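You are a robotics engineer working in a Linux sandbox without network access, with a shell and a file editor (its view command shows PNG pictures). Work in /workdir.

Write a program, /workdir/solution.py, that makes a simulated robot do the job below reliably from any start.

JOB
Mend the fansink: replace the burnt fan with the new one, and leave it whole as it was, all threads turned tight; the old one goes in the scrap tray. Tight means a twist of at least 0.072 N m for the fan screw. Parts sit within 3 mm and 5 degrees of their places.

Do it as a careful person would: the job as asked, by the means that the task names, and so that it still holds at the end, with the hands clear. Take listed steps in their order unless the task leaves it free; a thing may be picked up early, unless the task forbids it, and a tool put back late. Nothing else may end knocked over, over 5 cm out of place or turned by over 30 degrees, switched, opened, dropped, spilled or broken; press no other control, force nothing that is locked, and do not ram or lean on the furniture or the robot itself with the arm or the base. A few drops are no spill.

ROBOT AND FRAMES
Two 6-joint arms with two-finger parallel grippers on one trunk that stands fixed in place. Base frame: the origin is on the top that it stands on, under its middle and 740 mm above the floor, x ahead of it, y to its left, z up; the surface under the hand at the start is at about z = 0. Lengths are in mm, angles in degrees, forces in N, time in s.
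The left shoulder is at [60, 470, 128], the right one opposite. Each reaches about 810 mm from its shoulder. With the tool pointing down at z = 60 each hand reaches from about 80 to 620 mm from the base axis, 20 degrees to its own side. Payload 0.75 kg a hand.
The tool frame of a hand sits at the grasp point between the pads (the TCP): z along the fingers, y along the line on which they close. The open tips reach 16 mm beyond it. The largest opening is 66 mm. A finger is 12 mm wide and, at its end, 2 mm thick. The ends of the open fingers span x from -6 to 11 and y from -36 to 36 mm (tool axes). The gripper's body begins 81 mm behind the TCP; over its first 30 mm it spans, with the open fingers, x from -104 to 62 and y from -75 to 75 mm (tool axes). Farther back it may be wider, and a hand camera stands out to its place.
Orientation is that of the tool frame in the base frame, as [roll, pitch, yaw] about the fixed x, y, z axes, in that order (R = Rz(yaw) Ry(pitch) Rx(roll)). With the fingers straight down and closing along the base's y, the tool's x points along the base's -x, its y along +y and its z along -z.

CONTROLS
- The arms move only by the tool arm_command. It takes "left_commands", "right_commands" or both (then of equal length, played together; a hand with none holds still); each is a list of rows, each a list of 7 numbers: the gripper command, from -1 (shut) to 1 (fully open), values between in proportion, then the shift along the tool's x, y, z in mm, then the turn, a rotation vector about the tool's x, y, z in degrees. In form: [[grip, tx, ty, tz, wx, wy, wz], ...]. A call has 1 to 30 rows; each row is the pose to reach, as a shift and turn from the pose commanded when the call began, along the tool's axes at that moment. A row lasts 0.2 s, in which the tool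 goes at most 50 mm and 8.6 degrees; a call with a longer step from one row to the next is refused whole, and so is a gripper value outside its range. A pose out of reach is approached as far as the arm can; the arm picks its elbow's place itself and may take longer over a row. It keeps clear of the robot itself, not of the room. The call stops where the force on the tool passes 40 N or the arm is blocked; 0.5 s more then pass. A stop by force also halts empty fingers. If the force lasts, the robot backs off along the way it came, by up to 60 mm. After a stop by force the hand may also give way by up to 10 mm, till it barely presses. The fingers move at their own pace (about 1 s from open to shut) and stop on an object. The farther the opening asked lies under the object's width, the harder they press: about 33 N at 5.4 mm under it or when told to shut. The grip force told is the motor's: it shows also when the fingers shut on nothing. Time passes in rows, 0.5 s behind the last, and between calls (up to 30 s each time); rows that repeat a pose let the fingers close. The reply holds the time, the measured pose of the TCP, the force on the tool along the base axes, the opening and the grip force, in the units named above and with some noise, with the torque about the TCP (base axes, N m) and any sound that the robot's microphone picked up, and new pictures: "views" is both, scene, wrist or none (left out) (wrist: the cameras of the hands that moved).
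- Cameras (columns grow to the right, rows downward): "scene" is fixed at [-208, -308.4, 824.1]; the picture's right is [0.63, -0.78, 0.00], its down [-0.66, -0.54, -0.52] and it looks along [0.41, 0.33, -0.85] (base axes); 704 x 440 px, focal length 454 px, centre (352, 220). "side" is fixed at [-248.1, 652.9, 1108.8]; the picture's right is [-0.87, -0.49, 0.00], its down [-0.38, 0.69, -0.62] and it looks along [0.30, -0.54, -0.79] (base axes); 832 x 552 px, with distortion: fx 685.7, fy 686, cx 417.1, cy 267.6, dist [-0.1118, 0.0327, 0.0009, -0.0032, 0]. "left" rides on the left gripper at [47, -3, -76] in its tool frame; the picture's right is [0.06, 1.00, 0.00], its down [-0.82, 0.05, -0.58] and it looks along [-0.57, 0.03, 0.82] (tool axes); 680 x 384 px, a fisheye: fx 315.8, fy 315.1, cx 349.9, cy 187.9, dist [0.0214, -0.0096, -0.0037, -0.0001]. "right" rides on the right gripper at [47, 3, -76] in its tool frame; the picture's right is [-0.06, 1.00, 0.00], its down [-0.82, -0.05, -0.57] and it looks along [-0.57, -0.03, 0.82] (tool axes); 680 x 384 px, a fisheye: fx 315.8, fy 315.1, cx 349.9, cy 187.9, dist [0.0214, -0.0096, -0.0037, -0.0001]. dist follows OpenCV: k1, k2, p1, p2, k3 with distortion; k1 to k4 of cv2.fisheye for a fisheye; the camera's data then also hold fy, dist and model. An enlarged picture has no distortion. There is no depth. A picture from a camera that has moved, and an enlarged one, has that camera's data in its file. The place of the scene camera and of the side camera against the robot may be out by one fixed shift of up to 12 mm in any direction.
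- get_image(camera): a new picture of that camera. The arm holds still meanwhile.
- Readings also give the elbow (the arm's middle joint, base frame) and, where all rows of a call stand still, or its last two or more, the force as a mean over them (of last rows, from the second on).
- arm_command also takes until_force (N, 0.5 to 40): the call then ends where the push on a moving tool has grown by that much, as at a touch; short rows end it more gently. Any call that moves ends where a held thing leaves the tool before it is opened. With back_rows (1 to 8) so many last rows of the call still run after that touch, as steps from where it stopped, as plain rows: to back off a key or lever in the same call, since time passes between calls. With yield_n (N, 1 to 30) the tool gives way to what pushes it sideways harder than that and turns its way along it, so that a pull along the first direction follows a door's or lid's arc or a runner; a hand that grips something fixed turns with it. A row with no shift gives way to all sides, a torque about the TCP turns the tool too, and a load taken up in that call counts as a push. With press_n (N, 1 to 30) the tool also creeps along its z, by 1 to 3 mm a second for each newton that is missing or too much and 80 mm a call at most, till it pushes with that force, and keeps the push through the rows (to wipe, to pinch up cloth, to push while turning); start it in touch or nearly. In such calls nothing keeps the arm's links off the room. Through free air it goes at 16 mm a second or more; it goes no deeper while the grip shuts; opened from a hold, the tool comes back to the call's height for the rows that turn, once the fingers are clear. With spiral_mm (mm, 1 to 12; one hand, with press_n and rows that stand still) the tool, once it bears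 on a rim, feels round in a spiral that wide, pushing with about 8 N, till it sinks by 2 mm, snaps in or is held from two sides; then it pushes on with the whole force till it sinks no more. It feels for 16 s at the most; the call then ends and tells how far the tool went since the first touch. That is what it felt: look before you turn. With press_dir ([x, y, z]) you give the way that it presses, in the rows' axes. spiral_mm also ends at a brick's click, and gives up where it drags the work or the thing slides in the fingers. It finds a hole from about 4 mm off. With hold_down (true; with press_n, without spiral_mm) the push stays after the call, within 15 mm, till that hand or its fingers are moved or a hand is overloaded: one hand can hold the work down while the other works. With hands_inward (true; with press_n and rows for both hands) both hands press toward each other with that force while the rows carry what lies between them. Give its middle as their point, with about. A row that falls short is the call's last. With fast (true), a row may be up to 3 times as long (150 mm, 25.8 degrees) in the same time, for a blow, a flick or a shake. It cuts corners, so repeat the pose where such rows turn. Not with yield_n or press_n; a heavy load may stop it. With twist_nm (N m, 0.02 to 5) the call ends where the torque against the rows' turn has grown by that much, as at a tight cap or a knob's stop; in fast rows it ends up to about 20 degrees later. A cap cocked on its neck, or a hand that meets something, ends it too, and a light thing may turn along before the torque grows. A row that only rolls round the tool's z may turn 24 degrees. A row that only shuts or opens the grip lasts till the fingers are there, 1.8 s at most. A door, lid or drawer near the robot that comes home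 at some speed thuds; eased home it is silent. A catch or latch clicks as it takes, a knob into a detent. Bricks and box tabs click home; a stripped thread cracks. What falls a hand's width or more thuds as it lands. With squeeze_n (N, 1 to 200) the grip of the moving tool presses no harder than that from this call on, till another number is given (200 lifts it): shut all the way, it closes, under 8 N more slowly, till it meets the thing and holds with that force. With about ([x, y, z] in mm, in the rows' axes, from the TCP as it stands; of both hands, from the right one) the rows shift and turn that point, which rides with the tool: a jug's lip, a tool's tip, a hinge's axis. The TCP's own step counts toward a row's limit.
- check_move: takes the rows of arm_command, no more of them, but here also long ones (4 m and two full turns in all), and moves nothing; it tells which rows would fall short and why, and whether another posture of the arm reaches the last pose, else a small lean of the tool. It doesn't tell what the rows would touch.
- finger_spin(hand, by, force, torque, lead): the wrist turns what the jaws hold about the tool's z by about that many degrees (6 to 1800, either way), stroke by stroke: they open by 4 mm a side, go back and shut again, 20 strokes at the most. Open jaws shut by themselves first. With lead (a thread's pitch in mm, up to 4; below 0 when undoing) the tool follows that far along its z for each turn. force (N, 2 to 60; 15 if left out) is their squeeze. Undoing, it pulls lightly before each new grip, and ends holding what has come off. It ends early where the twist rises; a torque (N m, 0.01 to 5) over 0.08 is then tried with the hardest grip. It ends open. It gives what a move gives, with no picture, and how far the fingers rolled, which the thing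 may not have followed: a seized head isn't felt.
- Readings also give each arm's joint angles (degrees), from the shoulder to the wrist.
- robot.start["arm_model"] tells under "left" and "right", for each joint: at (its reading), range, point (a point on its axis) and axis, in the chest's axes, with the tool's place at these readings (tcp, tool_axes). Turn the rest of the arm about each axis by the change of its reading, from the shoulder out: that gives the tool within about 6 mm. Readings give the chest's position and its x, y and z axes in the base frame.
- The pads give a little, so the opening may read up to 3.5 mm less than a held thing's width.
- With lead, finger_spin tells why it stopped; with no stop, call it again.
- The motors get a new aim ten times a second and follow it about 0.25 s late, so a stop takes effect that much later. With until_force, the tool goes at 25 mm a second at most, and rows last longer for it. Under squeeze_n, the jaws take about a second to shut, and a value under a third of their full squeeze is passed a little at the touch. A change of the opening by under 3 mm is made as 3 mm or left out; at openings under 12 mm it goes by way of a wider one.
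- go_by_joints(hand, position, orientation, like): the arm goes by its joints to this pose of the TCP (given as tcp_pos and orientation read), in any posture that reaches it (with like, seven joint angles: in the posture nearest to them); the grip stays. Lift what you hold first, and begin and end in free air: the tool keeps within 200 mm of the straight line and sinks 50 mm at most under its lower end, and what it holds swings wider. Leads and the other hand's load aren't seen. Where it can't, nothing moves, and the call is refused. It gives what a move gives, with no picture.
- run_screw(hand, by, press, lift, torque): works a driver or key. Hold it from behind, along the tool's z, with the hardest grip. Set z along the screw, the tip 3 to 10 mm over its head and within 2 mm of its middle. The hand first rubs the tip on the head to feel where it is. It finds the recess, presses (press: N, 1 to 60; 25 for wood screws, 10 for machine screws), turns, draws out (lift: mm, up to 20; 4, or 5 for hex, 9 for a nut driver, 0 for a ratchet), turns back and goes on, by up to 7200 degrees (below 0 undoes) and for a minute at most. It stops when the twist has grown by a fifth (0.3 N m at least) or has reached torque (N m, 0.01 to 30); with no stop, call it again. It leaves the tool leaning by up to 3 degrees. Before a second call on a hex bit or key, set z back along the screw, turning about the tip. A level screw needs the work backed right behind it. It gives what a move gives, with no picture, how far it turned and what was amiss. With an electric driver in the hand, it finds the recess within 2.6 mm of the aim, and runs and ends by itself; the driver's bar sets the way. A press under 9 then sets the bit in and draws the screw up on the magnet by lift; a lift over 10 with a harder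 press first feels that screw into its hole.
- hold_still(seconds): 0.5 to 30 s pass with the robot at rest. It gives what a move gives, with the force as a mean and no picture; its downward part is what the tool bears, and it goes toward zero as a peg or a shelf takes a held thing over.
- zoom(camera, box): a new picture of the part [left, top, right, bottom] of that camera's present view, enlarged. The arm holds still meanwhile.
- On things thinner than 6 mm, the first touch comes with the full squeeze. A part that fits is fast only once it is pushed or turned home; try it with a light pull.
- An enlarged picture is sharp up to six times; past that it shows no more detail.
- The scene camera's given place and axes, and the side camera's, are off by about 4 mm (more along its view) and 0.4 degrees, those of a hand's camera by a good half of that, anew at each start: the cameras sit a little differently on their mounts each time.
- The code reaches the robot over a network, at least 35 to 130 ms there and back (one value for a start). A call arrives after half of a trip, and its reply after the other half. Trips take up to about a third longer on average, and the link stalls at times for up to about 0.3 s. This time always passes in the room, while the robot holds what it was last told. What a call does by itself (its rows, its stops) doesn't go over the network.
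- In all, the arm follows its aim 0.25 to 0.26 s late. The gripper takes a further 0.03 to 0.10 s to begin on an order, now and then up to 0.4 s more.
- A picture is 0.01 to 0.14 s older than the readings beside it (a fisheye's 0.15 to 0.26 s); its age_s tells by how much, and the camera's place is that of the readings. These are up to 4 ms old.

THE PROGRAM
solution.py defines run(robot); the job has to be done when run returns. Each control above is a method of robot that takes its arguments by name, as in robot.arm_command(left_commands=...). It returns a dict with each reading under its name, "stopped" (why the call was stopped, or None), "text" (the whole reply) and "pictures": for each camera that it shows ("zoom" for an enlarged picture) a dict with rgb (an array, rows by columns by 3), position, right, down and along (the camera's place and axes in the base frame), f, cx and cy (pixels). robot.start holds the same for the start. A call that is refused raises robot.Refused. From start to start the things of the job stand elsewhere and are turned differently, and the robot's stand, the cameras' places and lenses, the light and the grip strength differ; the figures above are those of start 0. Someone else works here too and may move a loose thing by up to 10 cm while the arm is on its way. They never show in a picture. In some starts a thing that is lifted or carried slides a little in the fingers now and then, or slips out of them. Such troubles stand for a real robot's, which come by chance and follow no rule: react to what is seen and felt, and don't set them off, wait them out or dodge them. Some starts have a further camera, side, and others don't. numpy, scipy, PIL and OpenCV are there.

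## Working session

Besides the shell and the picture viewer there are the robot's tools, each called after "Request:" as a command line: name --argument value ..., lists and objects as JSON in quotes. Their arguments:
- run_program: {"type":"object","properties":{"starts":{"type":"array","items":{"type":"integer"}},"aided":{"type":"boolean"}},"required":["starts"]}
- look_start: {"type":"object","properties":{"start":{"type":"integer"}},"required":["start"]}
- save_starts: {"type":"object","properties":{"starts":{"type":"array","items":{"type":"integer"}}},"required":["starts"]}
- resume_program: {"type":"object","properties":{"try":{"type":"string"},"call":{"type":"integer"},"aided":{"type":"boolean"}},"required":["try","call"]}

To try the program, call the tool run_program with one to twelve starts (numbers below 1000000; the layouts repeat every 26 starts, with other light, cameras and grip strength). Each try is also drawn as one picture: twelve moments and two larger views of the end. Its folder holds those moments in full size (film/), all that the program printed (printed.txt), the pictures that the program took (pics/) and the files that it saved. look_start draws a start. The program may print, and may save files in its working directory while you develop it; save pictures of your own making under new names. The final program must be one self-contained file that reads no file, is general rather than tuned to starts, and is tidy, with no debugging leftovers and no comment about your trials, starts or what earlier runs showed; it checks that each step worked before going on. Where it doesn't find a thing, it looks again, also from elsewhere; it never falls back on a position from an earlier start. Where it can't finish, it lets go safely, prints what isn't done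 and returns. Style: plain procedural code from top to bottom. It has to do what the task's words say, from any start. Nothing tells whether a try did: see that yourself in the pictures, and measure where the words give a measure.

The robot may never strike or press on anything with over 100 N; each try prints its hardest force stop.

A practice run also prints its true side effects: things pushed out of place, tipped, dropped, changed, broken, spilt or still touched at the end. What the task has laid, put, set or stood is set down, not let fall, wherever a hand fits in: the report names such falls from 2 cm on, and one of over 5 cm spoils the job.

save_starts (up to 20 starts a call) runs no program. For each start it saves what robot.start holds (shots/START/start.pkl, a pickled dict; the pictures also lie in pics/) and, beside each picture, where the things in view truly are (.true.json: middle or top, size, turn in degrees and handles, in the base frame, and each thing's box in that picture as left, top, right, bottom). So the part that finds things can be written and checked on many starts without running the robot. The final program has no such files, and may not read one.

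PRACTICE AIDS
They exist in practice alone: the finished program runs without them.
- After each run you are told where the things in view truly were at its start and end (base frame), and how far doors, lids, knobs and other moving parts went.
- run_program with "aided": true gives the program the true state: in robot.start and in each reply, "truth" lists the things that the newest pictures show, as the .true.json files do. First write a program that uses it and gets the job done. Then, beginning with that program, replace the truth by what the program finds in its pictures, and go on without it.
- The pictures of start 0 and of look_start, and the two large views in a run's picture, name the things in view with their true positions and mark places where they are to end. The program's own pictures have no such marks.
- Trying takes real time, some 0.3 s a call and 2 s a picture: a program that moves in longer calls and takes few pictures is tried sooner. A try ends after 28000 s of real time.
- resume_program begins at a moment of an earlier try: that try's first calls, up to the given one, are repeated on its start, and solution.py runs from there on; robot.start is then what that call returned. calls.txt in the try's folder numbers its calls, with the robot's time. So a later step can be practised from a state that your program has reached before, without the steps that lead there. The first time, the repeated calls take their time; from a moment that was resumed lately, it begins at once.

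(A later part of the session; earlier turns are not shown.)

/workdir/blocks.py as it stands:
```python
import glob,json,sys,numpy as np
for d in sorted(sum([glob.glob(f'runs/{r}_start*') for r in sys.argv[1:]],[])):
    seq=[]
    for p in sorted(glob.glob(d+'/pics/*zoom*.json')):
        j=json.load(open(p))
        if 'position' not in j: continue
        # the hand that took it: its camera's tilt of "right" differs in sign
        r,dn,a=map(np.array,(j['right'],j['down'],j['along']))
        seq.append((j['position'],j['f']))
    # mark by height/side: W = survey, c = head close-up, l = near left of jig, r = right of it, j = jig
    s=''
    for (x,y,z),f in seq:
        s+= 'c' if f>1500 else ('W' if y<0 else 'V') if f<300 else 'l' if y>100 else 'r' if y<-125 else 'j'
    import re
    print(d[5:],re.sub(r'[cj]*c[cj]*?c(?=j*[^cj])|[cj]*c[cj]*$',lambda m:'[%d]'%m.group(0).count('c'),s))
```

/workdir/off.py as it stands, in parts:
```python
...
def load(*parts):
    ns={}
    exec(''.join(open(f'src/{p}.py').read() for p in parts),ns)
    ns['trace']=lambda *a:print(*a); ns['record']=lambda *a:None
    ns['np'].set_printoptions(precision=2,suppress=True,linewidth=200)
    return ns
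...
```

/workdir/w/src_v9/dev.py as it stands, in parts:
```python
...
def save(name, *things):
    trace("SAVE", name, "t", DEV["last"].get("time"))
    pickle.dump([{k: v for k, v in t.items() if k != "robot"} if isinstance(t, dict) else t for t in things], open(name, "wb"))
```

Request:
run_program --starts '[176,177,178,179,180,181,182,183,184,185,186,188]'

```text
start 176: the program ran to its end; ended at 775 s after 609 calls; force stops 0; side effects: none; picture: runs/081_start176/film.png
truly, at the start (base frame, mm): server heat sink middle [110.0, 0.0, 39.0], turned -90.0 degrees; new fan middle [164.0, -176.0, 13.0], turned -175.0 degrees; finger guard middle [110.0, 0.0, 66.0], turned -90.0 degrees; fan screw middle [86.0, 24.0, 54.0], turned -90.0 degrees; fan screw middle [134.0, -25.0, 54.0], turned -90.0 degrees; burnt fan middle [110.0, 0.0, 51.0], turned -90.0 degrees; scrap tray top [108.0, 237.0, 4.0], turned -90.0 degrees; cold plate leaflet middle [336.0, -210.0, 133.0], turned 90.0 degrees; dust cap middle [535.0, 171.0, 10.0], turned 90.0 degrees; dust cap middle [535.0, 229.0, 10.0], turned 90.0 degrees; fansink leaflet middle [298.0, 331.0, 133.0], turned -89.0 degrees; hex driver middle [602.0, 340.0, 69.0], turned 90.0 degrees; hose fitting middle [615.0, 176.0, 23.0], turned 90.0 degrees; hose fitting middle [615.0, 224.0, 23.0], turned 90.0 degrees; socket screw middle [695.0, 185.0, 18.0], turned 90.0 degrees; socket screw middle [695.0, 155.0, 18.0], turned 90.0 degrees
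truly, at the end (base frame, mm): server heat sink middle [110.0, 0.0, 39.0], turned -90.0 degrees; new fan middle [110.0, -1.0, 50.0], turned -90.0 degrees; finger guard middle [109.0, -1.0, 66.0], turned -90.0 degrees; fan screw middle [85.0, 24.0, 54.0], turned 97.0 degrees; fan screw middle [134.0, -25.0, 54.0], turned 117.0 degrees; burnt fan middle [108.0, 234.0, 17.0], turned -90.0 degrees; scrap tray top [108.0, 237.0, 4.0], turned -90.0 degrees; short cross screwdriver middle [-10.0, -230.0, 69.0], turned -90.0 degrees; fansink leaflet middle [298.0, 331.0, 133.0], turned -89.0 degrees; scrap tray middle [108.0, 237.0, 18.0], turned -90.0 degrees; cold plate leaflet middle [336.0, -210.0, 133.0], turned 90.0 degrees
The fansink is mended.

start 177: the program ran to its end; ended at 758 s after 632 calls; force stops 0; side effects: none; picture: runs/081_start177/film.png
truly, at the start (base frame, mm): server heat sink middle [110.0, 0.0, 39.0], turned -90.0 degrees; new fan middle [142.0, -141.0, 13.0], turned -59.0 degrees; finger guard middle [110.0, 0.0, 66.0], turned -90.0 degrees; fan screw middle [86.0, 24.0, 54.0], turned -90.0 degrees; fan screw middle [134.0, -25.0, 54.0], turned -90.0 degrees; burnt fan middle [110.0, 0.0, 51.0], turned -90.0 degrees; scrap tray top [5.0, 248.0, 4.0], turned -85.0 degrees; fansink leaflet middle [340.0, 233.0, 133.0], turned -88.0 degrees; cold plate leaflet middle [336.0, -210.0, 133.0], turned 90.0 degrees; hex driver middle [602.0, 340.0, 69.0], turned 90.0 degrees; copper base plate middle [580.0, -160.0, 9.0], turned 90.0 degrees; hose fitting middle [615.0, 224.0, 23.0], turned 90.0 degrees; manifold block middle [580.0, -305.0, 8.0], turned 90.0 degrees; short cross screwdriver middle [-10.0, -233.0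, 69.0], turned -90.0 degrees; scrap tray middle [5.0, 248.0, 18.0], turned -85.0 degrees; fibre gasket middle [685.0, -160.0, 18.0], turned 90.0 degrees
truly, at the end (base frame, mm): server heat sink middle [110.0, 0.0, 39.0], turned -90.0 degrees; new fan middle [110.0, 0.0, 50.0], turned -90.0 degrees; finger guard middle [110.0, 0.0, 66.0], turned -90.0 degrees; fan screw middle [85.0, 24.0, 54.0], turned 118.0 degrees; fan screw middle [134.0, -25.0, 54.0], turned 119.0 degrees; burnt fan middle [3.0, 244.0, 17.0], turned -91.0 degrees; scrap tray top [5.0, 248.0, 4.0], turned -85.0 degrees; short cross screwdriver middle [-10.0, -230.0, 69.0], turned -90.0 degrees; scrap tray middle [5.0, 248.0, 18.0], turned -85.0 degrees; fansink leaflet middle [340.0, 233.0, 133.0], turned -88.0 degrees; cold plate leaflet middle [336.0, -210.0, 133.0], turned 90.0 degrees
The fansink is mended.

start 178: the program ran to its end; ended at 764 s after 610 calls; force stops 0; side effects: none; picture: runs/081_start178/film.png
truly, at the start (base frame, mm): server heat sink middle [110.0, 0.0, 39.0], turned -90.0 degrees; new fan middle [124.0, -143.0, 13.0], turned -119.0 degrees; finger guard middle [110.0, 0.0, 66.0], turned -90.0 degrees; fan screw middle [134.0, -25.0, 54.0], turned -90.0 degrees; burnt fan middle [110.0, 0.0, 51.0], turned -90.0 degrees; scrap tray top [49.0, 245.0, 4.0], turned -68.0 degrees; fansink leaflet middle [306.0, 294.0, 133.0], turned -84.0 degrees; cold plate leaflet middle [336.0, -210.0, 133.0], turned 90.0 degrees; dust cap middle [535.0, 171.0, 10.0], turned 90.0 degrees; dust cap middle [535.0, 229.0, 10.0], turned 90.0 degrees; manifold block middle [580.0, -305.0, 8.0], turned 90.0 degrees; scrap tray middle [49.0,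 245.0, 18.0], turned -68.0 degrees; hex driver middle [601.0, 341.0, 69.0], turned 90.0 degrees; hose fitting middle [615.0, 224.0, 23.0], turned 90.0 degrees; copper base plate middle [580.0, -160.0, 9.0], turned 90.0 degrees
truly, at the end (base frame, mm): server heat sink middle [110.0, 0.0, 39.0], turned -90.0 degrees; new fan middle [110.0, 0.0, 50.0], turned -90.0 degrees; finger guard middle [109.0, 0.0, 66.0], turned -90.0 degrees; fan screw middle [85.0, 24.0, 54.0], turned 108.0 degrees; fan screw middle [134.0, -25.0, 54.0], turned 122.0 degrees; burnt fan middle [49.0, 243.0, 17.0], turned -90.0 degrees; scrap tray top [49.0, 245.0, 4.0], turned -68.0 degrees; short cross screwdriver middle [-9.0, -231.0, 69.0], turned -90.0 degrees; fansink leaflet middle [306.0, 294.0, 133.0], turned -84.0 degrees; scrap tray middle [49.0, 245.0, 18.0], turned -68.0 degrees; cold plate leaflet middle [336.0, -210.0, 133.0], turned 90.0 degrees
The fansink is mended.

start 179: the simulator could not run this start; take another

start 180: the program ran to its end; ended at 768 s after 655 calls; force stops 0; side effects: none; picture: runs/081_start180/film.png
truly, at the start (base frame, mm): server heat sink middle [110.0, 0.0, 39.0], turned -90.0 degrees; new fan middle [85.0, -207.0, 13.0], turned -65.0 degrees; finger guard middle [110.0, 0.0, 66.0], turned -90.0 degrees; fan screw middle [86.0, 24.0, 54.0], turned -90.0 degrees; fan screw middle [134.0, -25.0, 54.0], turned -90.0 degrees; burnt fan middle [110.0, 0.0, 51.0], turned -90.0 degrees; scrap tray top [76.0, 191.0, 4.0], turned -81.0 degrees; cold plate leaflet middle [336.0, -210.0, 133.0], turned 90.0 degrees; fansink leaflet middle [352.0, 264.0, 133.0], turned -85.0 degrees; short cross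 screwdriver middle [-10.0, -233.0, 69.0], turned -90.0 degrees; scrap tray middle [76.0, 191.0, 18.0], turned -81.0 degrees; copper base plate middle [580.0, -160.0, 9.0], turned 90.0 degrees; manifold block middle [580.0, -305.0, 8.0], turned 90.0 degrees
truly, at the end (base frame, mm): server heat sink middle [110.0, 0.0, 39.0], turned -90.0 degrees; new fan middle [110.0, -1.0, 50.0], turned -90.0 degrees; finger guard middle [110.0, -1.0, 66.0], turned -90.0 degrees; fan screw middle [85.0, 24.0, 54.0], turned 105.0 degrees; fan screw middle [134.0, -25.0, 54.0], turned 100.0 degrees; burnt fan middle [79.0, 193.0, 17.0], turned -91.0 degrees; scrap tray top [76.0, 191.0, 4.0], turned -81.0 degrees; short cross screwdriver middle [-10.0, -231.0, 69.0], turned -90.0 degrees; scrap tray middle [76.0, 191.0, 18.0], turned -81.0 degrees; fansink leaflet middle [352.0, 264.0, 133.0], turned -85.0 degrees; cold plate leaflet middle [336.0, -210.0, 133.0], turned 90.0 degrees
The fansink is mended.

start 181: the program ran to its end; ended at 816 s after 631 calls; force stops 0; side effects: none; picture: runs/081_start181/film.png
truly, at the start (base frame, mm): server heat sink middle [110.0, 0.0, 39.0], turned -90.0 degrees; new fan middle [161.0, -246.0, 13.0], turned 130.0 degrees; finger guard middle [110.0, 0.0, 66.0], turned -90.0 degrees; fan screw middle [134.0, -25.0, 54.0], turned -90.0 degrees; burnt fan middle [110.0, 0.0, 51.0], turned -90.0 degrees; scrap tray top [129.0, 219.0, 4.0], turned -84.0 degrees; cold plate leaflet middle [336.0, -210.0, 133.0], turned 90.0 degrees; fansink leaflet middle [365.0, 296.0, 133.0], turned -96.0 degrees; copper base plate middle [580.0, -160.0, 9.0], turned 90.0 degrees; manifold block middle [580.0, -305.0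, 8.0], turned 90.0 degrees; scrap tray middle [129.0, 219.0, 18.0], turned -84.0 degrees; hose fitting middle [615.0, 176.0, 23.0], turned 90.0 degrees; fibre gasket middle [685.0, -160.0, 18.0], turned 90.0 degrees; hex driver middle [602.0, 340.0, 69.0], turned 90.0 degrees; hose fitting middle [615.0, 224.0, 23.0], turned 90.0 degrees; short cross screwdriver middle [-10.0, -233.0, 69.0], turned -90.0 degrees
truly, at the end (base frame, mm): server heat sink middle [110.0, 0.0, 39.0], turned -90.0 degrees; new fan middle [110.0, -1.0, 50.0], turned -90.0 degrees; finger guard middle [110.0, -1.0, 66.0], turned -90.0 degrees; fan screw middle [85.0, 24.0, 54.0], turned 73.0 degrees; fan screw middle [134.0, -25.0, 54.0], turned 122.0 degrees; burnt fan middle [131.0, 219.0, 17.0], turned -90.0 degrees; scrap tray top [129.0, 219.0, 4.0], turned -84.0 degrees; short cross screwdriver middle [-10.0, -230.0, 69.0], turned -90.0 degrees; scrap tray middle [129.0, 219.0, 18.0], turned -84.0 degrees; cold plate leaflet middle [336.0, -210.0, 133.0], turned 90.0 degrees; fansink leaflet middle [365.0, 296.0, 133.0], turned -96.0 degrees
The fansink is mended.

start 182: the program ran to its end; ended at 761 s after 605 calls; force stops 0; side effects: none; picture: runs/081_start182/film.png
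truly, at the start (base frame, mm): server heat sink middle [110.0, -50.0, 39.0], turned -90.0 degrees; new fan middle [69.0, -186.0, 13.0], turned -91.0 degrees; finger guard middle [110.0, -50.0, 66.0], turned -90.0 degrees; fan screw middle [85.0, -26.0, 54.0], turned -90.0 degrees; fan screw middle [134.0, -75.0, 54.0], turned -90.0 degrees; burnt fan middle [110.0, -50.0, 51.0], turned -90.0 degrees; scrap tray top [139.0, 225.0, 4.0], turned -114.0 degrees; fansink leaflet middle [378.0, 196.0, 133.0], turned -91.0 degrees; cold plate leaflet middle [345.0, -263.0, 133.0], turned 92.0 degrees; scrap tray middle [139.0, 225.0, 18.0], turned -114.0 degrees; hose fitting middle [615.0, 174.0, 23.0], turned 90.0 degrees; short cross screwdriver middle [-10.0, -283.0, 69.0], turned -90.0 degrees; hex driver middle [602.0, 290.0, 69.0], turned 90.0 degrees; copper base plate middle [580.0, -210.0, 9.0], turned 90.0 degrees; skived fin insert middle [695.0, 0.0, 7.0], turned 90.0 degrees; skived fin insert middle [695.0, -75.0, 7.0], turned 90.0 degrees
truly, at the end (base frame, mm): server heat sink middle [110.0, -50.0, 39.0], turned -90.0 degrees; new fan middle [110.0, -50.0, 50.0], turned -90.0 degrees; finger guard middle [109.0, -50.0, 66.0], turned -90.0 degrees; fan screw middle [85.0, -26.0, 54.0], turned 119.0 degrees; fan screw middle [134.0, -75.0, 54.0], turned 118.0 degrees; burnt fan middle [146.0, 221.0, 17.0], turned -90.0 degrees; scrap tray top [139.0, 225.0, 4.0], turned -114.0 degrees; short cross screwdriver middle [-8.0, -282.0, 69.0], turned -91.0 degrees; scrap tray middle [139.0, 225.0, 18.0], turned -114.0 degrees; cold plate leaflet middle [345.0, -263.0, 133.0], turned 92.0 degrees; fansink leaflet middle [378.0, 196.0, 133.0], turned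 -91.0 degrees
The fansink is mended.

start 183: the simulator could not run this start; take another

start 184: the program ran to its end; ended at 811 s after 689 calls; force stops 0; side effects: none; picture: runs/081_start184/film.png
truly, at the start (base frame, mm): server heat sink middle [110.0, 0.0, 39.0], turned -90.0 degrees; new fan middle [107.0, -288.0, 13.0], turned -47.0 degrees; finger guard middle [110.0, 0.0, 66.0], turned -90.0 degrees; fan screw middle [134.0, -25.0, 54.0], turned -90.0 degrees; burnt fan middle [110.0, 0.0, 51.0], turned -90.0 degrees; scrap tray top [96.0, 246.0, 4.0], turned -92.0 degrees; fansink leaflet middle [339.0, 281.0, 133.0], turned -75.0 degrees; cold plate leaflet middle [336.0, -210.0, 133.0], turned 90.0 degrees; dust cap middle [535.0, 171.0, 10.0], turned 90.0 degrees; scrap tray middle [96.0, 246.0, 18.0], turned -92.0 degrees; hose fitting middle [615.0, 224.0, 23.0], turned 90.0 degrees; hex driver middle [602.0, 340.0, 69.0], turned 90.0 degrees; short cross screwdriver middle [-10.0, -233.0, 69.0], turned -90.0 degrees; copper base plate middle [580.0, -160.0, 9.0], turned 90.0 degrees; manifold block middle [580.0, -305.0, 8.0], turned 90.0 degrees; skived fin insert middle [695.0, 50.0, 7.0], turned 90.0 degrees
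truly, at the end (base frame, mm): server heat sink middle [110.0, 0.0, 39.0], turned -90.0 degrees; new fan middle [110.0, 0.0, 50.0], turned -90.0 degrees; finger guard middle [110.0, 0.0, 66.0], turned -90.0 degrees; fan screw middle [86.0, 25.0, 54.0], turned 85.0 degrees; fan screw middle [134.0, -25.0, 54.0], turned 101.0 degrees; burnt fan middle [92.0, 242.0, 17.0], turned -91.0 degrees; scrap tray top [96.0, 246.0, 4.0], turned -92.0 degrees; short cross screwdriver middle [-8.0, -231.0, 69.0], turned -90.0 degrees; scrap tray middle [96.0, 246.0, 18.0], turned -92.0 degrees; fansink leaflet middle [339.0, 281.0, 133.0], turned -75.0 degrees; cold plate leaflet middle [336.0, -210.0, 133.0], turned 90.0 degrees
The fansink is mended.

start 185: the program ran to its end; ended at 846 s after 691 calls; force stops 0; side effects: none; picture: runs/081_start185/film.png
truly, at the start (base frame, mm): server heat sink middle [110.0, 0.0, 39.0], turned -90.0 degrees; new fan middle [150.0, -161.0, 13.0], turned 67.0 degrees; finger guard middle [110.0, 0.0, 66.0], turned -90.0 degrees; fan screw middle [134.0, -25.0, 54.0], turned -90.0 degrees; burnt fan middle [110.0, 0.0, 51.0], turned -90.0 degrees; scrap tray top [25.0, 174.0, 4.0], turned -74.0 degrees; cold plate leaflet middle [336.0, -210.0, 133.0], turned 90.0 degrees; fansink leaflet middle [290.0, 296.0, 133.0], turned -93.0 degrees; copper base plate middle [580.0, -160.0, 9.0], turned 90.0 degrees; manifold block middle [580.0, -305.0, 8.0], turned 90.0 degrees; dust cap middle [535.0, 171.0, 10.0], turned 90.0 degrees; dust cap middle [535.0, 229.0, 10.0], turned 90.0 degrees; fibre gasket middle [685.0, -160.0, 18.0], turned 90.0 degrees; hex driver middle [602.0, 340.0, 69.0], turned 90.0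 degrees; scrap tray middle [25.0, 174.0, 18.0], turned -74.0 degrees; hose fitting middle [615.0, 176.0, 23.0], turned 90.0 degrees
truly, at the end (base frame, mm): server heat sink middle [110.0, 0.0, 39.0], turned -90.0 degrees; new fan middle [110.0, 0.0, 50.0], turned -90.0 degrees; finger guard middle [109.0, 0.0, 66.0], turned -90.0 degrees; fan screw middle [85.0, 24.0, 54.0], turned 115.0 degrees; fan screw middle [134.0, -25.0, 54.0], turned 116.0 degrees; burnt fan middle [31.0, 173.0, 17.0], turned -91.0 degrees; scrap tray top [25.0, 174.0, 4.0], turned -74.0 degrees; short cross screwdriver middle [-11.0, -230.0, 69.0], turned -91.0 degrees; fansink leaflet middle [290.0, 296.0, 133.0], turned -93.0 degrees; scrap tray middle [25.0, 174.0, 18.0], turned -74.0 degrees; cold plate leaflet middle [336.0, -210.0, 133.0], turned 90.0 degrees
The fansink is mended.

start 186: the program ran to its end; ended at 483 s after 353 calls; force stops 0; side effects: none; picture: runs/081_start186/film.png
truly, at the start (base frame, mm): server heat sink middle [110.0, 0.0, 39.0], turned -90.0 degrees; new fan middle [127.0, -157.0, 13.0], turned 129.0 degrees; finger guard middle [110.0, 0.0, 66.0], turned -90.0 degrees; fan screw middle [85.0, 24.0, 54.0], turned -90.0 degrees; fan screw middle [134.0, -25.0, 54.0], turned -90.0 degrees; burnt fan middle [110.0, 0.0, 51.0], turned -90.0 degrees; scrap tray top [81.0, 203.0, 4.0], turned -89.0 degrees; fansink leaflet middle [340.0, 294.0, 133.0], turned -74.0 degrees; dust cap middle [535.0, 171.0, 10.0], turned 90.0 degrees; cold plate leaflet middle [336.0, -210.0, 133.0], turned 90.0 degrees; dust cap middle [535.0, 229.0, 10.0], turned 90.0 degrees; manifold block middle [580.0, -305.0, 8.0], turned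 90.0 degrees; scrap tray middle [81.0, 203.0, 18.0], turned -89.0 degrees; hose fitting middle [615.0, 176.0, 23.0], turned 90.0 degrees; hose fitting middle [615.0, 224.0, 23.0], turned 90.0 degrees; hex driver middle [601.0, 341.0, 69.0], turned 90.0 degrees
truly, at the end (base frame, mm): server heat sink middle [110.0, 0.0, 39.0], turned -90.0 degrees; new fan middle [111.0, 0.0, 51.0], turned -90.0 degrees; finger guard middle [81.0, 162.0, 32.0], turned -86.0 degrees; fan screw middle [56.0, 187.0, 42.0], turned 156.0 degrees; fan screw middle [107.0, 150.0, 13.0], turned 132.0 degrees; burnt fan middle [78.0, 203.0, 17.0], turned -90.0 degrees; scrap tray top [81.0, 203.0, 4.0], turned -89.0 degrees; short cross screwdriver middle [-10.0, -233.0, 69.0], turned -90.0 degrees; scrap tray middle [81.0, 203.0, 18.0], turned -89.0 degrees; fansink leaflet middle [340.0, 294.0, 133.0], turned -74.0 degrees; cold plate leaflet middle [336.0, -210.0, 133.0], turned 90.0 degrees
Stopped: the guard was not found. Not done: put the guard back, run the screws in, tighten the screws and put the screwdriver back.

start 188: the program ran to its end; ended at 739 s after 616 calls; force stops 0; side effects: none; picture: runs/081_start188/film.png
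truly, at the start (base frame, mm): server heat sink middle [110.0, 0.0, 39.0], turned -90.0 degrees; new fan middle [99.0, -296.0, 13.0], turned 6.0 degrees; finger guard middle [110.0, 0.0, 66.0], turned -90.0 degrees; fan screw middle [86.0, 24.0, 54.0], turned -90.0 degrees; fan screw middle [134.0, -25.0, 54.0], turned -90.0 degrees; burnt fan middle [110.0, 0.0, 51.0], turned -90.0 degrees; scrap tray top [54.0, 206.0, 4.0], turned -81.0 degrees; cold plate leaflet middle [336.0, -210.0, 133.0], turned 90.0 degrees; fansink leaflet middle [330.0, 289.0, 133.0], turned -101.0 degrees; scrap tray middle [54.0, 206.0, 18.0], turned -81.0 degrees; short cross screwdriver middle [-10.0, -233.0, 69.0], turned -90.0 degrees; copper base plate middle [580.0, -160.0, 9.0], turned 90.0 degrees; dust cap middle [535.0, 171.0, 10.0], turned 90.0 degrees; manifold block middle [580.0, -305.0, 8.0], turned 90.0 degrees; dust cap middle [535.0, 229.0, 10.0], turned 90.0 degrees; hose fitting middle [615.0, 176.0, 23.0], turned 90.0 degrees
truly, at the end (base frame, mm): server heat sink middle [110.0, 0.0, 39.0], turned -90.0 degrees; new fan middle [109.0, -1.0, 50.0], turned -90.0 degrees; finger guard middle [110.0, 0.0, 66.0], turned -90.0 degrees; fan screw middle [85.0, 24.0, 54.0], turned 109.0 degrees; fan screw middle [134.0, -25.0, 54.0], turned 108.0 degrees; burnt fan middle [56.0, 206.0, 17.0], turned -90.0 degrees; scrap tray top [54.0, 205.0, 4.0], turned -81.0 degrees; short cross screwdriver middle [-8.0, -232.0, 69.0], turned -90.0 degrees; scrap tray middle [54.0, 205.0, 18.0], turned -81.0 degrees; fansink leaflet middle [330.0, 289.0, 133.0], turned -101.0 degrees; cold plate leaflet middle [336.0, -210.0, 133.0], turned 90.0 degrees
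The fansink is mended.
```

```bash
cd /workdir && python3 blocks.py 081; python3 - <<'E'
import glob,json,os
from PIL import Image, ImageDraw
d='runs/081_start186'
ps=[]
for p in sorted(glob.glob(d+'/pics/*zoom*.json')):
    j=json.load(open(p))
    if 'position' not in j or j['f']>1500: continue
    ps.append((p,[round(v) for v in j['position']],round(j['f'])))
for p in ps[-24:]: print(os.path.basename(p[0]),p[1:])
sel=ps[-18:]
W=H=330
im=Image.new('RGB',(W*6,H*3))
for k,(p,pos,f) in enumerate(sel):
    q=Image.open(p.replace('.json','.png')).convert('RGB'); q.thumbnail((W,H))
    ImageDraw.Draw(q).text((4,4),os.path.basename(p)[:3]+str(pos),fill=(255,0,255))
    im.paste(q,(k%6*W,k//6*H))
im.save('w/check186.png')
E
tail -75 runs/081_start186/calls.txt | tr '\n' ';' | cut -c1-2500
```

```text
081_start176 VW[6]jVjjjjllljWrrrjjjjlll[15]Wrrrrjjjjjjjrrrrj
081_start177 VW[6]jVjjjjllljWrrrjjjjlll[15]Wrrrrjjjjjjjrrrrj
081_start178 VW[6]jVjjjjllljWrjjjjjjlll[14]Wrrrrjjjjjjjrrrrj
081_start180 VW[6]jVjjjjllljWrrrjjjjlll[15]Wrrrrjjjjjjjrrrrj
081_start181 VW[6]jVjjjjllljWrrjjWrrrjjjjlll[15]Wrrrrjjjjjjjrrrrj
081_start182 VW[6]jVjjjjllljWrrrjjjjlll[14]Wrrrrjjjjjjjrrrrj
081_start184 VW[6]jVjjjjllljWrrrjjjjlll[15]Wrrrrjjjjjjjrrrrj
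081_start185 VW[6]jVjjjjllljWrrrjjjjlll[15]Wrrrrjjjjjjjrrrrj
081_start186 VW[7]jVjjjjllljWrjjjjjjllljjlVVVljljllj
081_start188 VW[6]jVjjjjllljWrrrjjjjlll[14]Wrrrrjjjjjjjrrrrj
253_zoom.json ([66, -226, 392], 264)
256_zoom.json ([74, -153, 175], 445)
261_zoom.json ([97, -118, 129], 445)
273_zoom.json ([96, -120, 107], 445)
278_zoom.json ([104, -43, 180], 445)
284_zoom.json ([104, -44, 176], 445)
309_zoom.json ([104, -43, 143], 445)
318_zoom.json ([61, 6, 199], 445)
324_zoom.json ([29, 200, 187], 445)
328_zoom.json ([31, 199, 138], 445)
337_zoom.json ([31, 199, 124], 445)
351_zoom.json ([62, -1, 196], 445)
354_zoom.json ([62, -2, 212], 445)
357_zoom.json ([28, 201, 187], 445)
360_zoom.json ([78, 208, 389], 264)
364_zoom.json ([17, 274, 395], 264)
367_zoom.json ([86, 77, 388], 264)
370_zoom.json ([31, 154, 185], 445)
373_zoom.json ([92, 100, 322], 445)
377_zoom.json ([50, 160, 224], 445)
380_zoom.json ([92, 19, 321], 445)
383_zoom.json ([51, 158, 221], 445)
387_zoom.json ([89, 191, 324], 445)
390_zoom.json ([88, -48, 309], 445)
279 356.5 s hold_still;280 356.6 s zoom;281 357.9 s arm_command;282 360.8 s arm_command;283 362.6 s arm_command;284 363.6 s hold_still;285 363.7 s zoom;286 365.2 s arm_command;287 366.6 s arm_command;288 367.6 s hold_still;289 367.7 s zoom;290 368.6 s arm_command;291 369.3 s arm_command;292 370.1 s arm_command;293 370.8 s arm_command;294 371.6 s arm_command;295 372.3 s arm_command;296 373.7 s arm_command;297 374.7 s hold_still;298 374.8 s zoom;299 375.6 s arm_command;300 376.5 s arm_command;301 377.2 s arm_command;302 378.0 s arm_command;303 378.8 s arm_command;304 379.5 s arm_command;305 380.3 s arm_command;306 382.3 s arm_command;307 383.1 s arm_command;308 385.0 s arm_command;309 386.8 s arm_command;310 387.8 s hold_still;311 387.9 s zoom;312 389.1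 s arm_command;313 390.1 s hold_still;314 390.3 s zoom;315 392.8 s arm_command;316 393.8 s hold_still;317 393.8 s zoom;318 396.5 s arm_command;319 397.6 s hold_still;320 397.6 s zoom;321 402.9 s arm_command;322 403.9 s hold_still;323 404.0 s zoom;324 410.1 s arm_command;325 411.1 s hold_still;326 411.2 s zoom;327 417.3 s arm_command;328 418.4 s hold_still;329 418.4 s zoom;330 420.6 s arm_command;331 421.7 s hold_still;332 421.7 s zoom;333 430.5 s arm_command;334 431.5 s hold_still;335 431.6 s zoom;336 439.1 s arm_command;337 440.1 s hold_still;338 440.2 s zoom;339 448.2 s arm_command;340 449.2 s hold_still;341 449.3 s zoom;342 454.8 s arm_command;343 455.8 s hold_still;344 455.9 s zoom;345 466.6 s arm_command;346 467.6 s hold_still;347 467.7 s zoom;348 475.0 s arm_command;349 476.6 s arm_command;350 479.4 s arm_command;351 480.6 s arm_command;352 482.3 s arm_command;353 483.1 s arm_command;
```

View /workdir/w/check186.png

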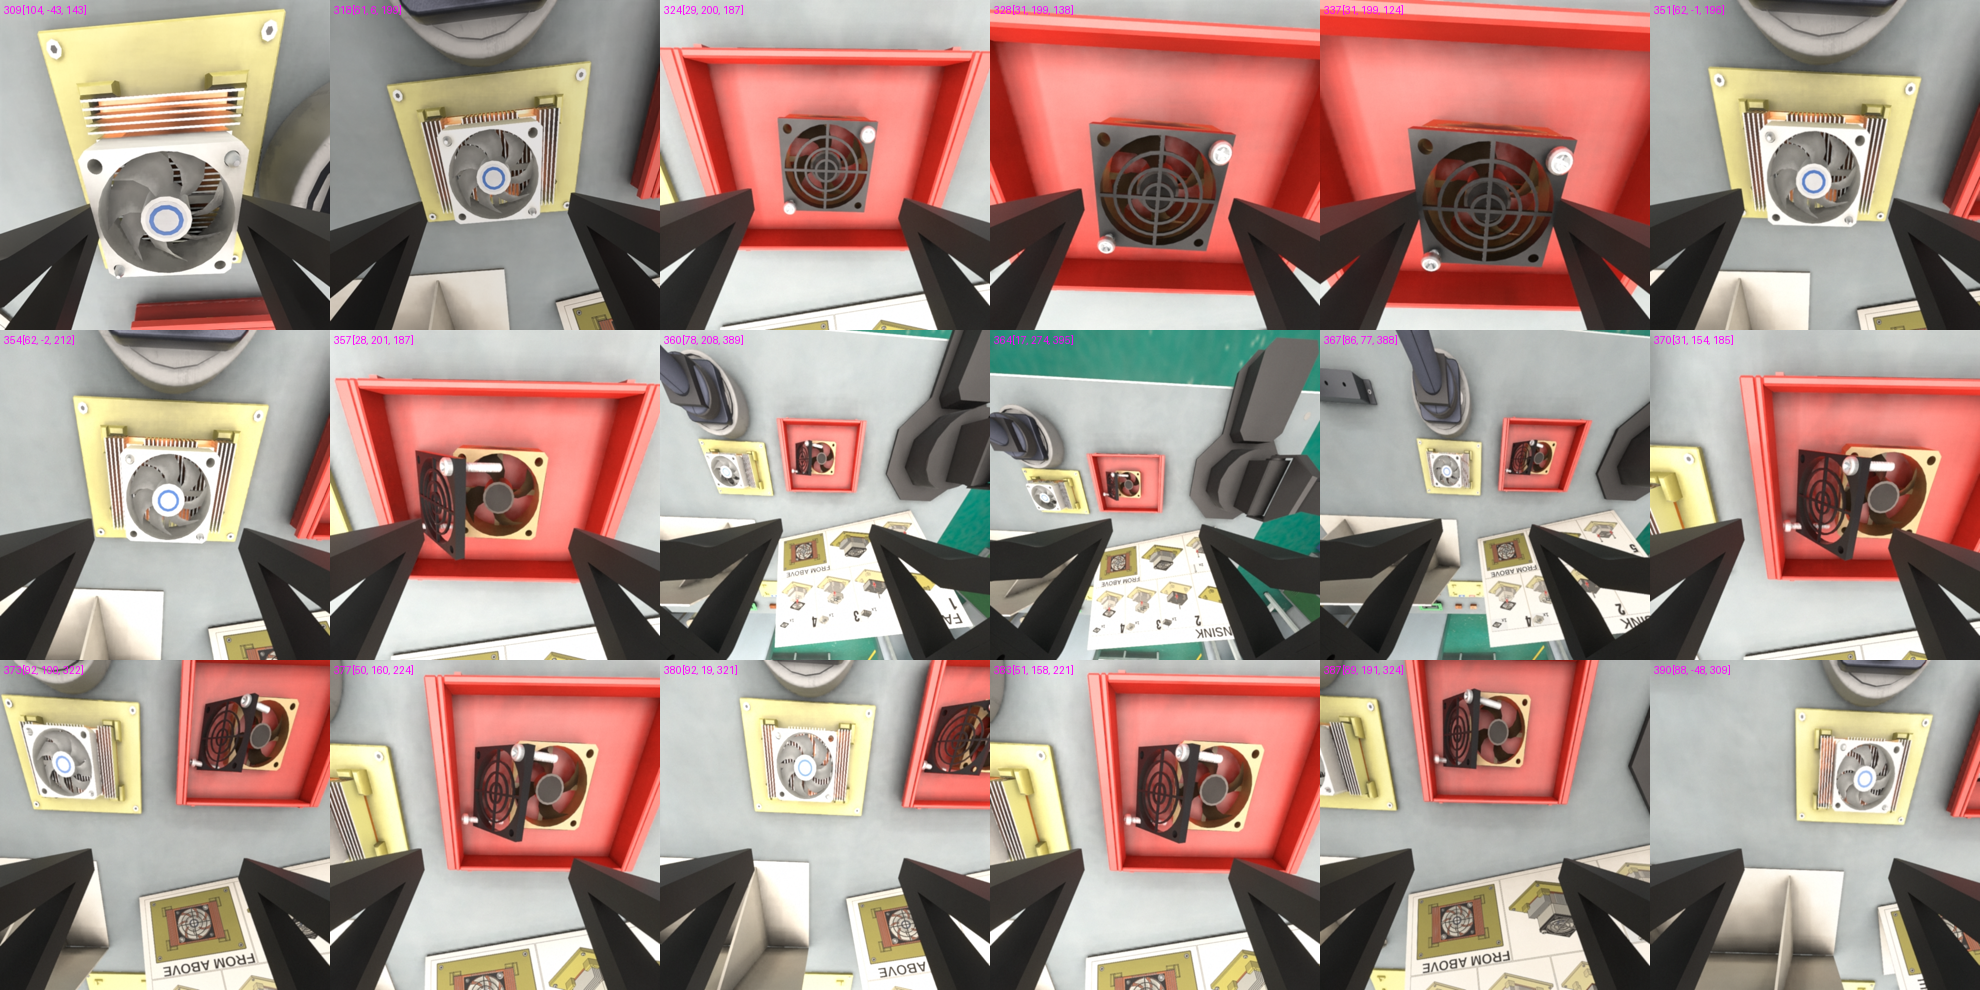

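View /workdir/runs/081_start186/film.png

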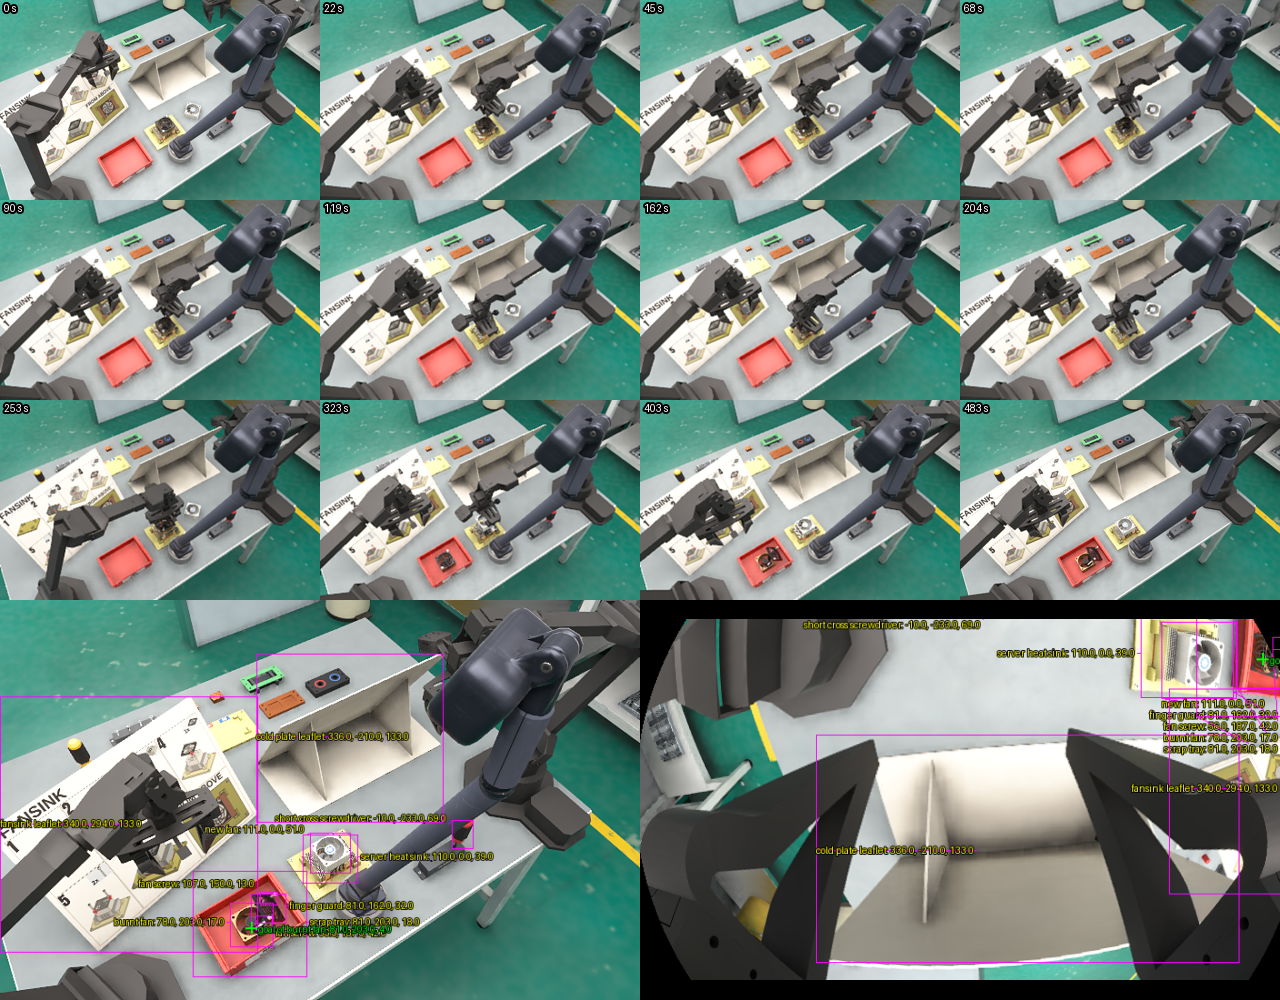

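```bash
cd /workdir && sed -n 1062,1330p solution.py; cat mk.sh; ls src; sed -n 1,80p src/dev.py
```

```text
def run_in(hand, screw):
    """Run the screw in, then go on in short strokes until the fingers slide round its head."""
    reach_screw(hand, screw)
    for _ in range(3):
        long_strokes(hand, screw, 360 * THREAD_TURNS - 40, True)
        screw["out"] = float(np.clip(stands_out(hand, screw), 0, THREAD_DEPTH))
        if screw["out"] < THREAD_DEPTH - 0.7:
            break
    else:
        raise Trouble("a screw does not find its thread")
    recess, slides = see_head(hand, screw)[0], 0
    for _ in range(45):
        turned, recess = head_follows(hand, screw, SHORT_STROKE, recess)
        slides = slides if turned is None else 0 if turned else slides + 1
        if slides == 2:
            seated = stands_out(hand, screw) < THREAD_DEPTH / 2
            rise(hand, GUARD_TOP + 20, step=5)
            if seated:
                return
            raise Trouble("a screw jams before its head is down")
    raise Trouble("a screw does not come to its seat")


# ---------------------------------------------------------------- taking, carrying and fitting parts


class Lost(Trouble):
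    """A part is no longer where the hand expects it."""


def pitched(pose, by):
    """The tool tipped about the line between its fingers' ends."""
    return pose @ frame(turn([0, by, 0]), TIP) @ frame(p=-TIP)


def eased(pose, most):
    """The tool tipped back until it leans by no more than `most`."""
    lean = np.degrees(np.arcsin(pose[2, 0]))
    return pitched(pose, np.clip(lean, -most, most) - lean)


def grasp_pose(part, height, facing):
    """The tool astride a square part, its fingers' ends this high over the underside; it leans where there is room."""
    pose = part @ pointing_down((0, 0, height), 90 * round((facing - yaw_of(part)) / 90)) @ frame(p=(-2, 0, 0))
    needed = min(room_for(eased(pose, 0)), 40) - 2
    return next(eased(pose, most) for most in (25, 17, 9, 0) if room_for(eased(pose, most)) > needed)


def plan_grasp(hand, part, place, turns, handles):
    """The facing with which to take a part, and its place: turned by one of `turns` only where room is lacking."""
    plans = []
    for extra in (0, *turns):
        for at_place in (90, 180, 270):
            facing = (at_place + yaw_of(part) - extra) % 360
            grasp = grasp_pose(part, 0, facing)
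            if min(wrist_room(hand, grasp), wrist_room(hand, grasp_pose(place, 0, at_place))) > 8:
                room = room_for(grasp, handles)
                awkward = abs(at_place - 180) / 30 + (facing - 180) ** 2 / 2000 + 30 * bool(extra) + abs(extra) / 9
                plans.append((min(room, 20) + 10 * min(room, 0) - awkward - 100 * abs(grasp[2, 1]), facing, extra))
    if not plans:
        raise Trouble("the wrist cannot take a part the right way round")
    _, facing, extra = max(plans)
    return facing, place @ upright(0, 0, 0, extra)


def holds_part(hand):
    return hand["grip"] < 0 and 2 * HALF - 5 < hand["width"] < 2 * HALF + 3


def check_hold(hand):
    if not holds_part(hand):
        raise Lost("a part slipped out of the fingers")


def take(hand, part, model, extent, height, facing, play=1.5):
    """Take a part by two sides. Gives the load: its model, its extent in z and its pose in the tool frame."""
    (bottom, top), leans = extent, part[2, 2] < np.cos(np.radians(3))
    roll(hand, OPENING)
    for _ in range(3):
        travel(hand, grasp_pose(part, top + 10, facing), step=20)
        view = look(hand)
        camera = eye(hand, view)
        seen, share = part_leaning(view, camera, model, part) if leans \
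            else part_in(view, camera, model, part, (14, 9, 6, 4, 3, 2))
        if share < 0.42:
            raise Lost("a part is not where it was")
        shift, part = norm(gap(seen, part)), seen if leans else levelled(seen, seen[2, 3])
        if shift < 5:
            break
    for z, room in ((top + 6, 3.0), (height, play)):
        goal = grasp_pose(part, z, facing)
        settle(hand, goal, across=0.9, height=room, angle=1.0)
        miss = apply(goal, TIP) - tip_of(hand)
        if norm(miss[:2]) > 2.5 or abs(miss[2]) > 2 * room:
            break
    else:
        roll(hand, 0)
    if not holds_part(hand):
        roll(hand, OPENING)
        rise(hand, part[2, 3] + top + 30, step=6)
        raise Lost("the fingers missed a part")
    load = {"model": model, "top": top, "bottom": bottom, "pose": inv(tool(hand)) @ part}
    see_load(hand, load)
    return load


def load_in(view, mount, load):
    """A held part's pose in the tool frame, also after a slide in the fingers, and the share of its edges found."""
    found = part_in(view, mount, load["model"], load["pose"], stiffness=HANGING)
    if found[1] > 0.58 and norm(gap(found[0], load["pose"])) < 1.5:
        return found
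    others = [part_leaning(view, mount, load["model"], shifted(load["pose"], (0, 0, slid))) for slid in (0, 5, 10)]
    return max(found, *others, key=lambda f: f[1] + 0.04 * (f is found))


def see_load(hand, load):
    """Measure how a part sits in the fingers. Gives the view."""
    check_hold(hand)
    view = look(hand)
    check_hold(hand)
    pose, share = load_in(view, hand["mount"], load)
    if share > 0.42:
        load["pose"] = pose
    return view


def without_load(hand, load, view):
    edge = HALF + 2.5
    low, high = (-edge, -edge, load["bottom"] - 1), (edge, edge, load["top"] + 4)
    return hide_box(view, inv(hand["mount"]) @ load["pose"], low, high)


def load_at(hand, load):
    return tool(hand) @ load["pose"]


def steer(hand, load, place, above, **limits):
    """Nudge a held part to a height above a place. Tells whether it got there."""
    point = apply(load["pose"], (0, 0, load["bottom"]))
    there = settle(hand, shifted(place, (0, 0, above)) @ inv(load["pose"]), point, **limits)
    check_hold(hand)
    return there


def carry(hand, load, place, above, step=25.0):
    travel(hand, shifted(place, (0, 0, above)) @ inv(load["pose"]), step)
    check_hold(hand)


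def draw_off(hand, load, by):
    """Lift a held part straight up off pins or screws."""
    place = load_at(hand, load)
    steer(hand, load, place, by, across=1.0, height=2.5, angle=1.2, pace=4.0, tries=5)


def release(hand, clear):
    roll(hand, OPENING)
    settle(hand, shifted(tool(hand), (0, 0, clear)), across=1.5, height=4.0, angle=2.0, pace=5.0, tries=3)
    rise(hand, tip_of(hand)[2] + 25)


def back_off(hand):
    """Take the empty hand up and open it."""
    rise(hand, 115)
    roll(hand, OPENING)


def fit_on(hand, load, jig, place, touch):
    """Lower a held part onto its place on the jig; its holes or screws meet theirs at the height `touch` above it."""
    carry(hand, load, place, touch + 9)
    for _ in range(5):
        view = without_load(hand, load, see_load(hand, load))
        if not locate(hand, jig, view, steady=True):
            carry(hand, load, place, touch + 25)
            continue
        if norm(gap(place, load_at(hand, load))[:2]) > 5:
            carry(hand, load, place, touch + 7)
        steer(hand, load, place, touch + 2.5, across=0.5, height=1.0, angle=0.6)
        before = load["pose"]
        see_load(hand, load)
        if norm(gap(before, load["pose"])) > 0.7:
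            continue
        entered = steer(hand, load, place, touch - 4.5, across=0.6, height=1.2, pace=1.5, tries=5) \
            or gap(place, load_at(hand, load))[2] > 3 - touch
        if entered:
            steer(hand, load, place, 7.5, across=0.7, height=1.5, tries=5)
            steer(hand, load, place, 0, across=0.9, height=0.6, pace=2.0, tries=4)
            see_load(hand, load)
            if gap(place, load_at(hand, load))[2] > -2:
                release(hand, load["top"] - apply(inv(load["pose"]), TIP)[2] + 4)
                return
        steer(hand, load, place, touch + 6, across=1.5, height=2.5, tries=4)
    raise Trouble("a part does not go onto its place")


# ---------------------------------------------------------------- setting a fallen fan right

LEAN = 40                              # as far as the hand leans without nearing the bench


def leaned(pose, by):
    """The tool tipped about its fingers' ends, with its body away from the right shoulder."""
    return pitched(pose, -by * np.sign(pose[1, 0]))


def grasp_across(hand, jig, fan):
    """The best pose with the fingers' ends either side of a tumbled fan's middle."""
    pins, plans = apply(jig, np.c_[CORNERS, np.full(4, PIN_TOP)])[:, :2], []
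    for y in (*fan[:3, :2].T, *-fan[:3, :2].T):
        x = np.cross(y, (0, 0, -1)) / max(norm(y[:2]), 1e-6)
        grasp = frame(np.c_[x, y, np.cross(x, y)], apply(fan, FAN_MIDDLE)) @ frame(p=-TIP)
        if abs(y[2]) < 0.72 and wrist_room(hand, grasp) > 8:
            ends = apply(grasp, [TIP + [0, side * OPENING / 2, 0] for side in (-1, 1)])[:, None, :2]
            room = min(room_for(grasp), norm(ends - pins, axis=2).min() - 9, 10)
            plans.append((room - 100 * abs(y[2]) - x[0], grasp))
    if not plans:
        raise Trouble("the fallen fan cannot be reached")
    return max(plans, key=lambda plan: plan[0])[1]


def take_tumbled(hand, fan, grasp):
    """Take a tumbled fan. Gives its pose in the tool frame."""
    pose, model = inv(grasp) @ fan, tumbled_fan_edges
    travel(hand, grasp @ frame(p=(0, 0, -55)), step=20)
    view = look(hand)
    fan, share = part_in(view, eye(hand, view), model, fan, (20, 14, 9, 6, 4, 3, 2), HANGING)
    for back in (40, 20, 0):
        if share < 0.5 or not settle(hand, fan @ inv(pose) @ frame(p=(0, 0, -back)), across=1.0, height=1.5, angle=1.5):
            raise Lost("the fingers do not get round the fan")
    roll(hand, 0)
    check_hold(hand)
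    view = look(hand)
    half_turn = pitched(np.eye(4), 180)
    top_to_camera = max((pose, half_turn @ pose), key=lambda way: (inv(way) @ hand["mount"])[2, 3])
    pose = part_in(view, hand["mount"], model, top_to_camera, stiffness=HANGING)[0]
    return pose if shows_ring(view, hand["mount"], pose) else half_turn @ pose


def set_right(hand, jig, fan):
    """Set a tumbled fan down on the free bench, turned toward face up as far as the hand can lean."""
    spot, middle = apply(jig, (18, -210, 0)), apply(fan, FAN_MIDDLE)
    if fan[2, 2] < -0.9 and norm((middle - spot)[:2]) < 25:
        grasp = leaned(pointing_down(middle, 100 + wrap(yaw_of(fan) - 100, 90)), LEAN)
    else:
        grasp = grasp_across(hand, jig, fan)
    pose = take_tumbled(hand, fan, grasp)
    rise(hand, 120)
    ways = [(facing, lean) for facing in (100, 280) for lean in range(0, LEAN + 1, 5)]
    facing, lean = max(ways, key=lambda way: (leaned(pointing_down(spot, way[0]), way[1]) @ pose)[2, 2])
    goal = leaned(pointing_down(spot, facing), lean)
    if (goal @ pose)[2, 2] < -0.5:
        goal = pointing_down(spot, facing)
    lowest = apply(goal @ pose, FAN_MIDDLE)[2] - np.abs((goal @ pose)[2, :3]) @ [HALF, HALF, FAN_HEIGHT / 2]
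    travel(hand, pointing_down(spot + [0, 0, 120], facing), step=25)
    move(hand, shifted(goal, (0, 0, 90)), shifted(goal, (0, 0, 12 - lowest)), step=15)
    check_hold(hand)
    move(hand, shifted(goal, (0, 0, -10 - lowest)), step=2, until_force=10)
    roll(hand, OPENING)
    move(hand, tool(hand) @ frame(p=(0, 0, -55)), step=8)
    rise(hand, 120)


# ---------------------------------------------------------------- the screwdriver

TWIST = 0.18                           # N m: well over what counts as tight, well under what the thread bears
BITE = 0.07                            # N m: the bit has caught the recess
BEARING = 6.0                          # N on the bit
GRIP_AT = 77.0                         # the fingers' ends over the driver's tip
DRIVER_FACING = 210.0                  # with this facing the fingers close on two flats
#!/bin/bash
cat src/[a-z]_*.py src/dev.py $1 > solution.py; python3 -c "import ast;ast.parse(open('solution.py').read())"
python3 - <<'PY'
import ast,builtins
src=open('/workdir/solution.py').read(); t=ast.parse(src)
defined={n.name for n in ast.walk(t) if isinstance(n,(ast.FunctionDef,ast.ClassDef,ast.ExceptHandler))}|{n.id for n in ast.walk(t) if isinstance(n,ast.Name) and isinstance(n.ctx,ast.Store)}|{a.arg for n in ast.walk(t) if isinstance(n,ast.arguments) for a in n.args+[x for x in (n.vararg,n.kwarg) if x]}|set(dir(builtins))|{'np','cv2','Rotation','pickle'}
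used={n.id for n in ast.walk(t) if isinstance(n,ast.Name) and isinstance(n.ctx,ast.Load)}
print('undefined',used-defined,'unused',[n.name for n in t.body if isinstance(n,ast.FunctionDef) and n.name not in used])
PY
a_base.py
b_arm.py
c_eye.py
d_parts.py
dev.py
e_find.py
f_screws.py
g_carry.py
h_driver.py
i_job.py


import pickle
np.set_printoptions(precision=2, suppress=True, linewidth=200)
DEV = {"log": open("log.txt", "w"), "n": 0, "last": {}, "calls": 0}


def trace(*a):
    print(*[round(x, 2) if isinstance(x, float) else x for x in a], file=DEV["log"], flush=True)


def note(hand, reply):
    DEV["last"] = reply
    extra = [l for l in reply["text"].split("\n") if not l.startswith(("left_", "right_", "chest", "time", "truth", "stops so far", "left joints allow", "right joints allow"))]
    if reply["stopped"] or any(extra):
        trace("NOTE t", reply["time"], hand["name"], "tip", tip_of(hand), "w", hand["width"], reply["stopped"], str(extra)[:300])


def truths(*names):
    return [(t["name"][-5:], *map(int, t["centre"]), int(t["yaw"]), t["tilt"]) for t in DEV["last"].get("truth", []) if t["name"] in names and "centre" in t]


def record(hand, view):
    DEV["n"] += 1
    trace("look", DEV["n"], "t", DEV["last"].get("time"), hand["name"], "tip", tip_of(hand), "facing", yaw_of(tool(hand)), "w", hand["width"])
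    keep = {k: v for k, v in view.items() if k not in ("channels", "mask", "rgb")}
    keep["png"] = cv2.imencode(".png", view["rgb"][..., ::-1])[1]
    pickle.dump((keep, {k: v for k, v in hand.items() if k != "robot"}), open("v%03d.pkl" % DEV["n"], "wb"))


def save(name, *things):
    trace("SAVE", name, "t", DEV["last"].get("time"))
    pickle.dump([{k: v for k, v in t.items() if k != "robot"} if isinstance(t, dict) else t for t in things], open(name, "wb"))
```

```bash
cd /workdir && cat > solution.py <<'E'
def run(robot):
    print(robot.start["text"][:1400])
    robot.zoom(camera="left", box=[165, 0, 535, 260])
E
echo ok
```

```text
ok
```

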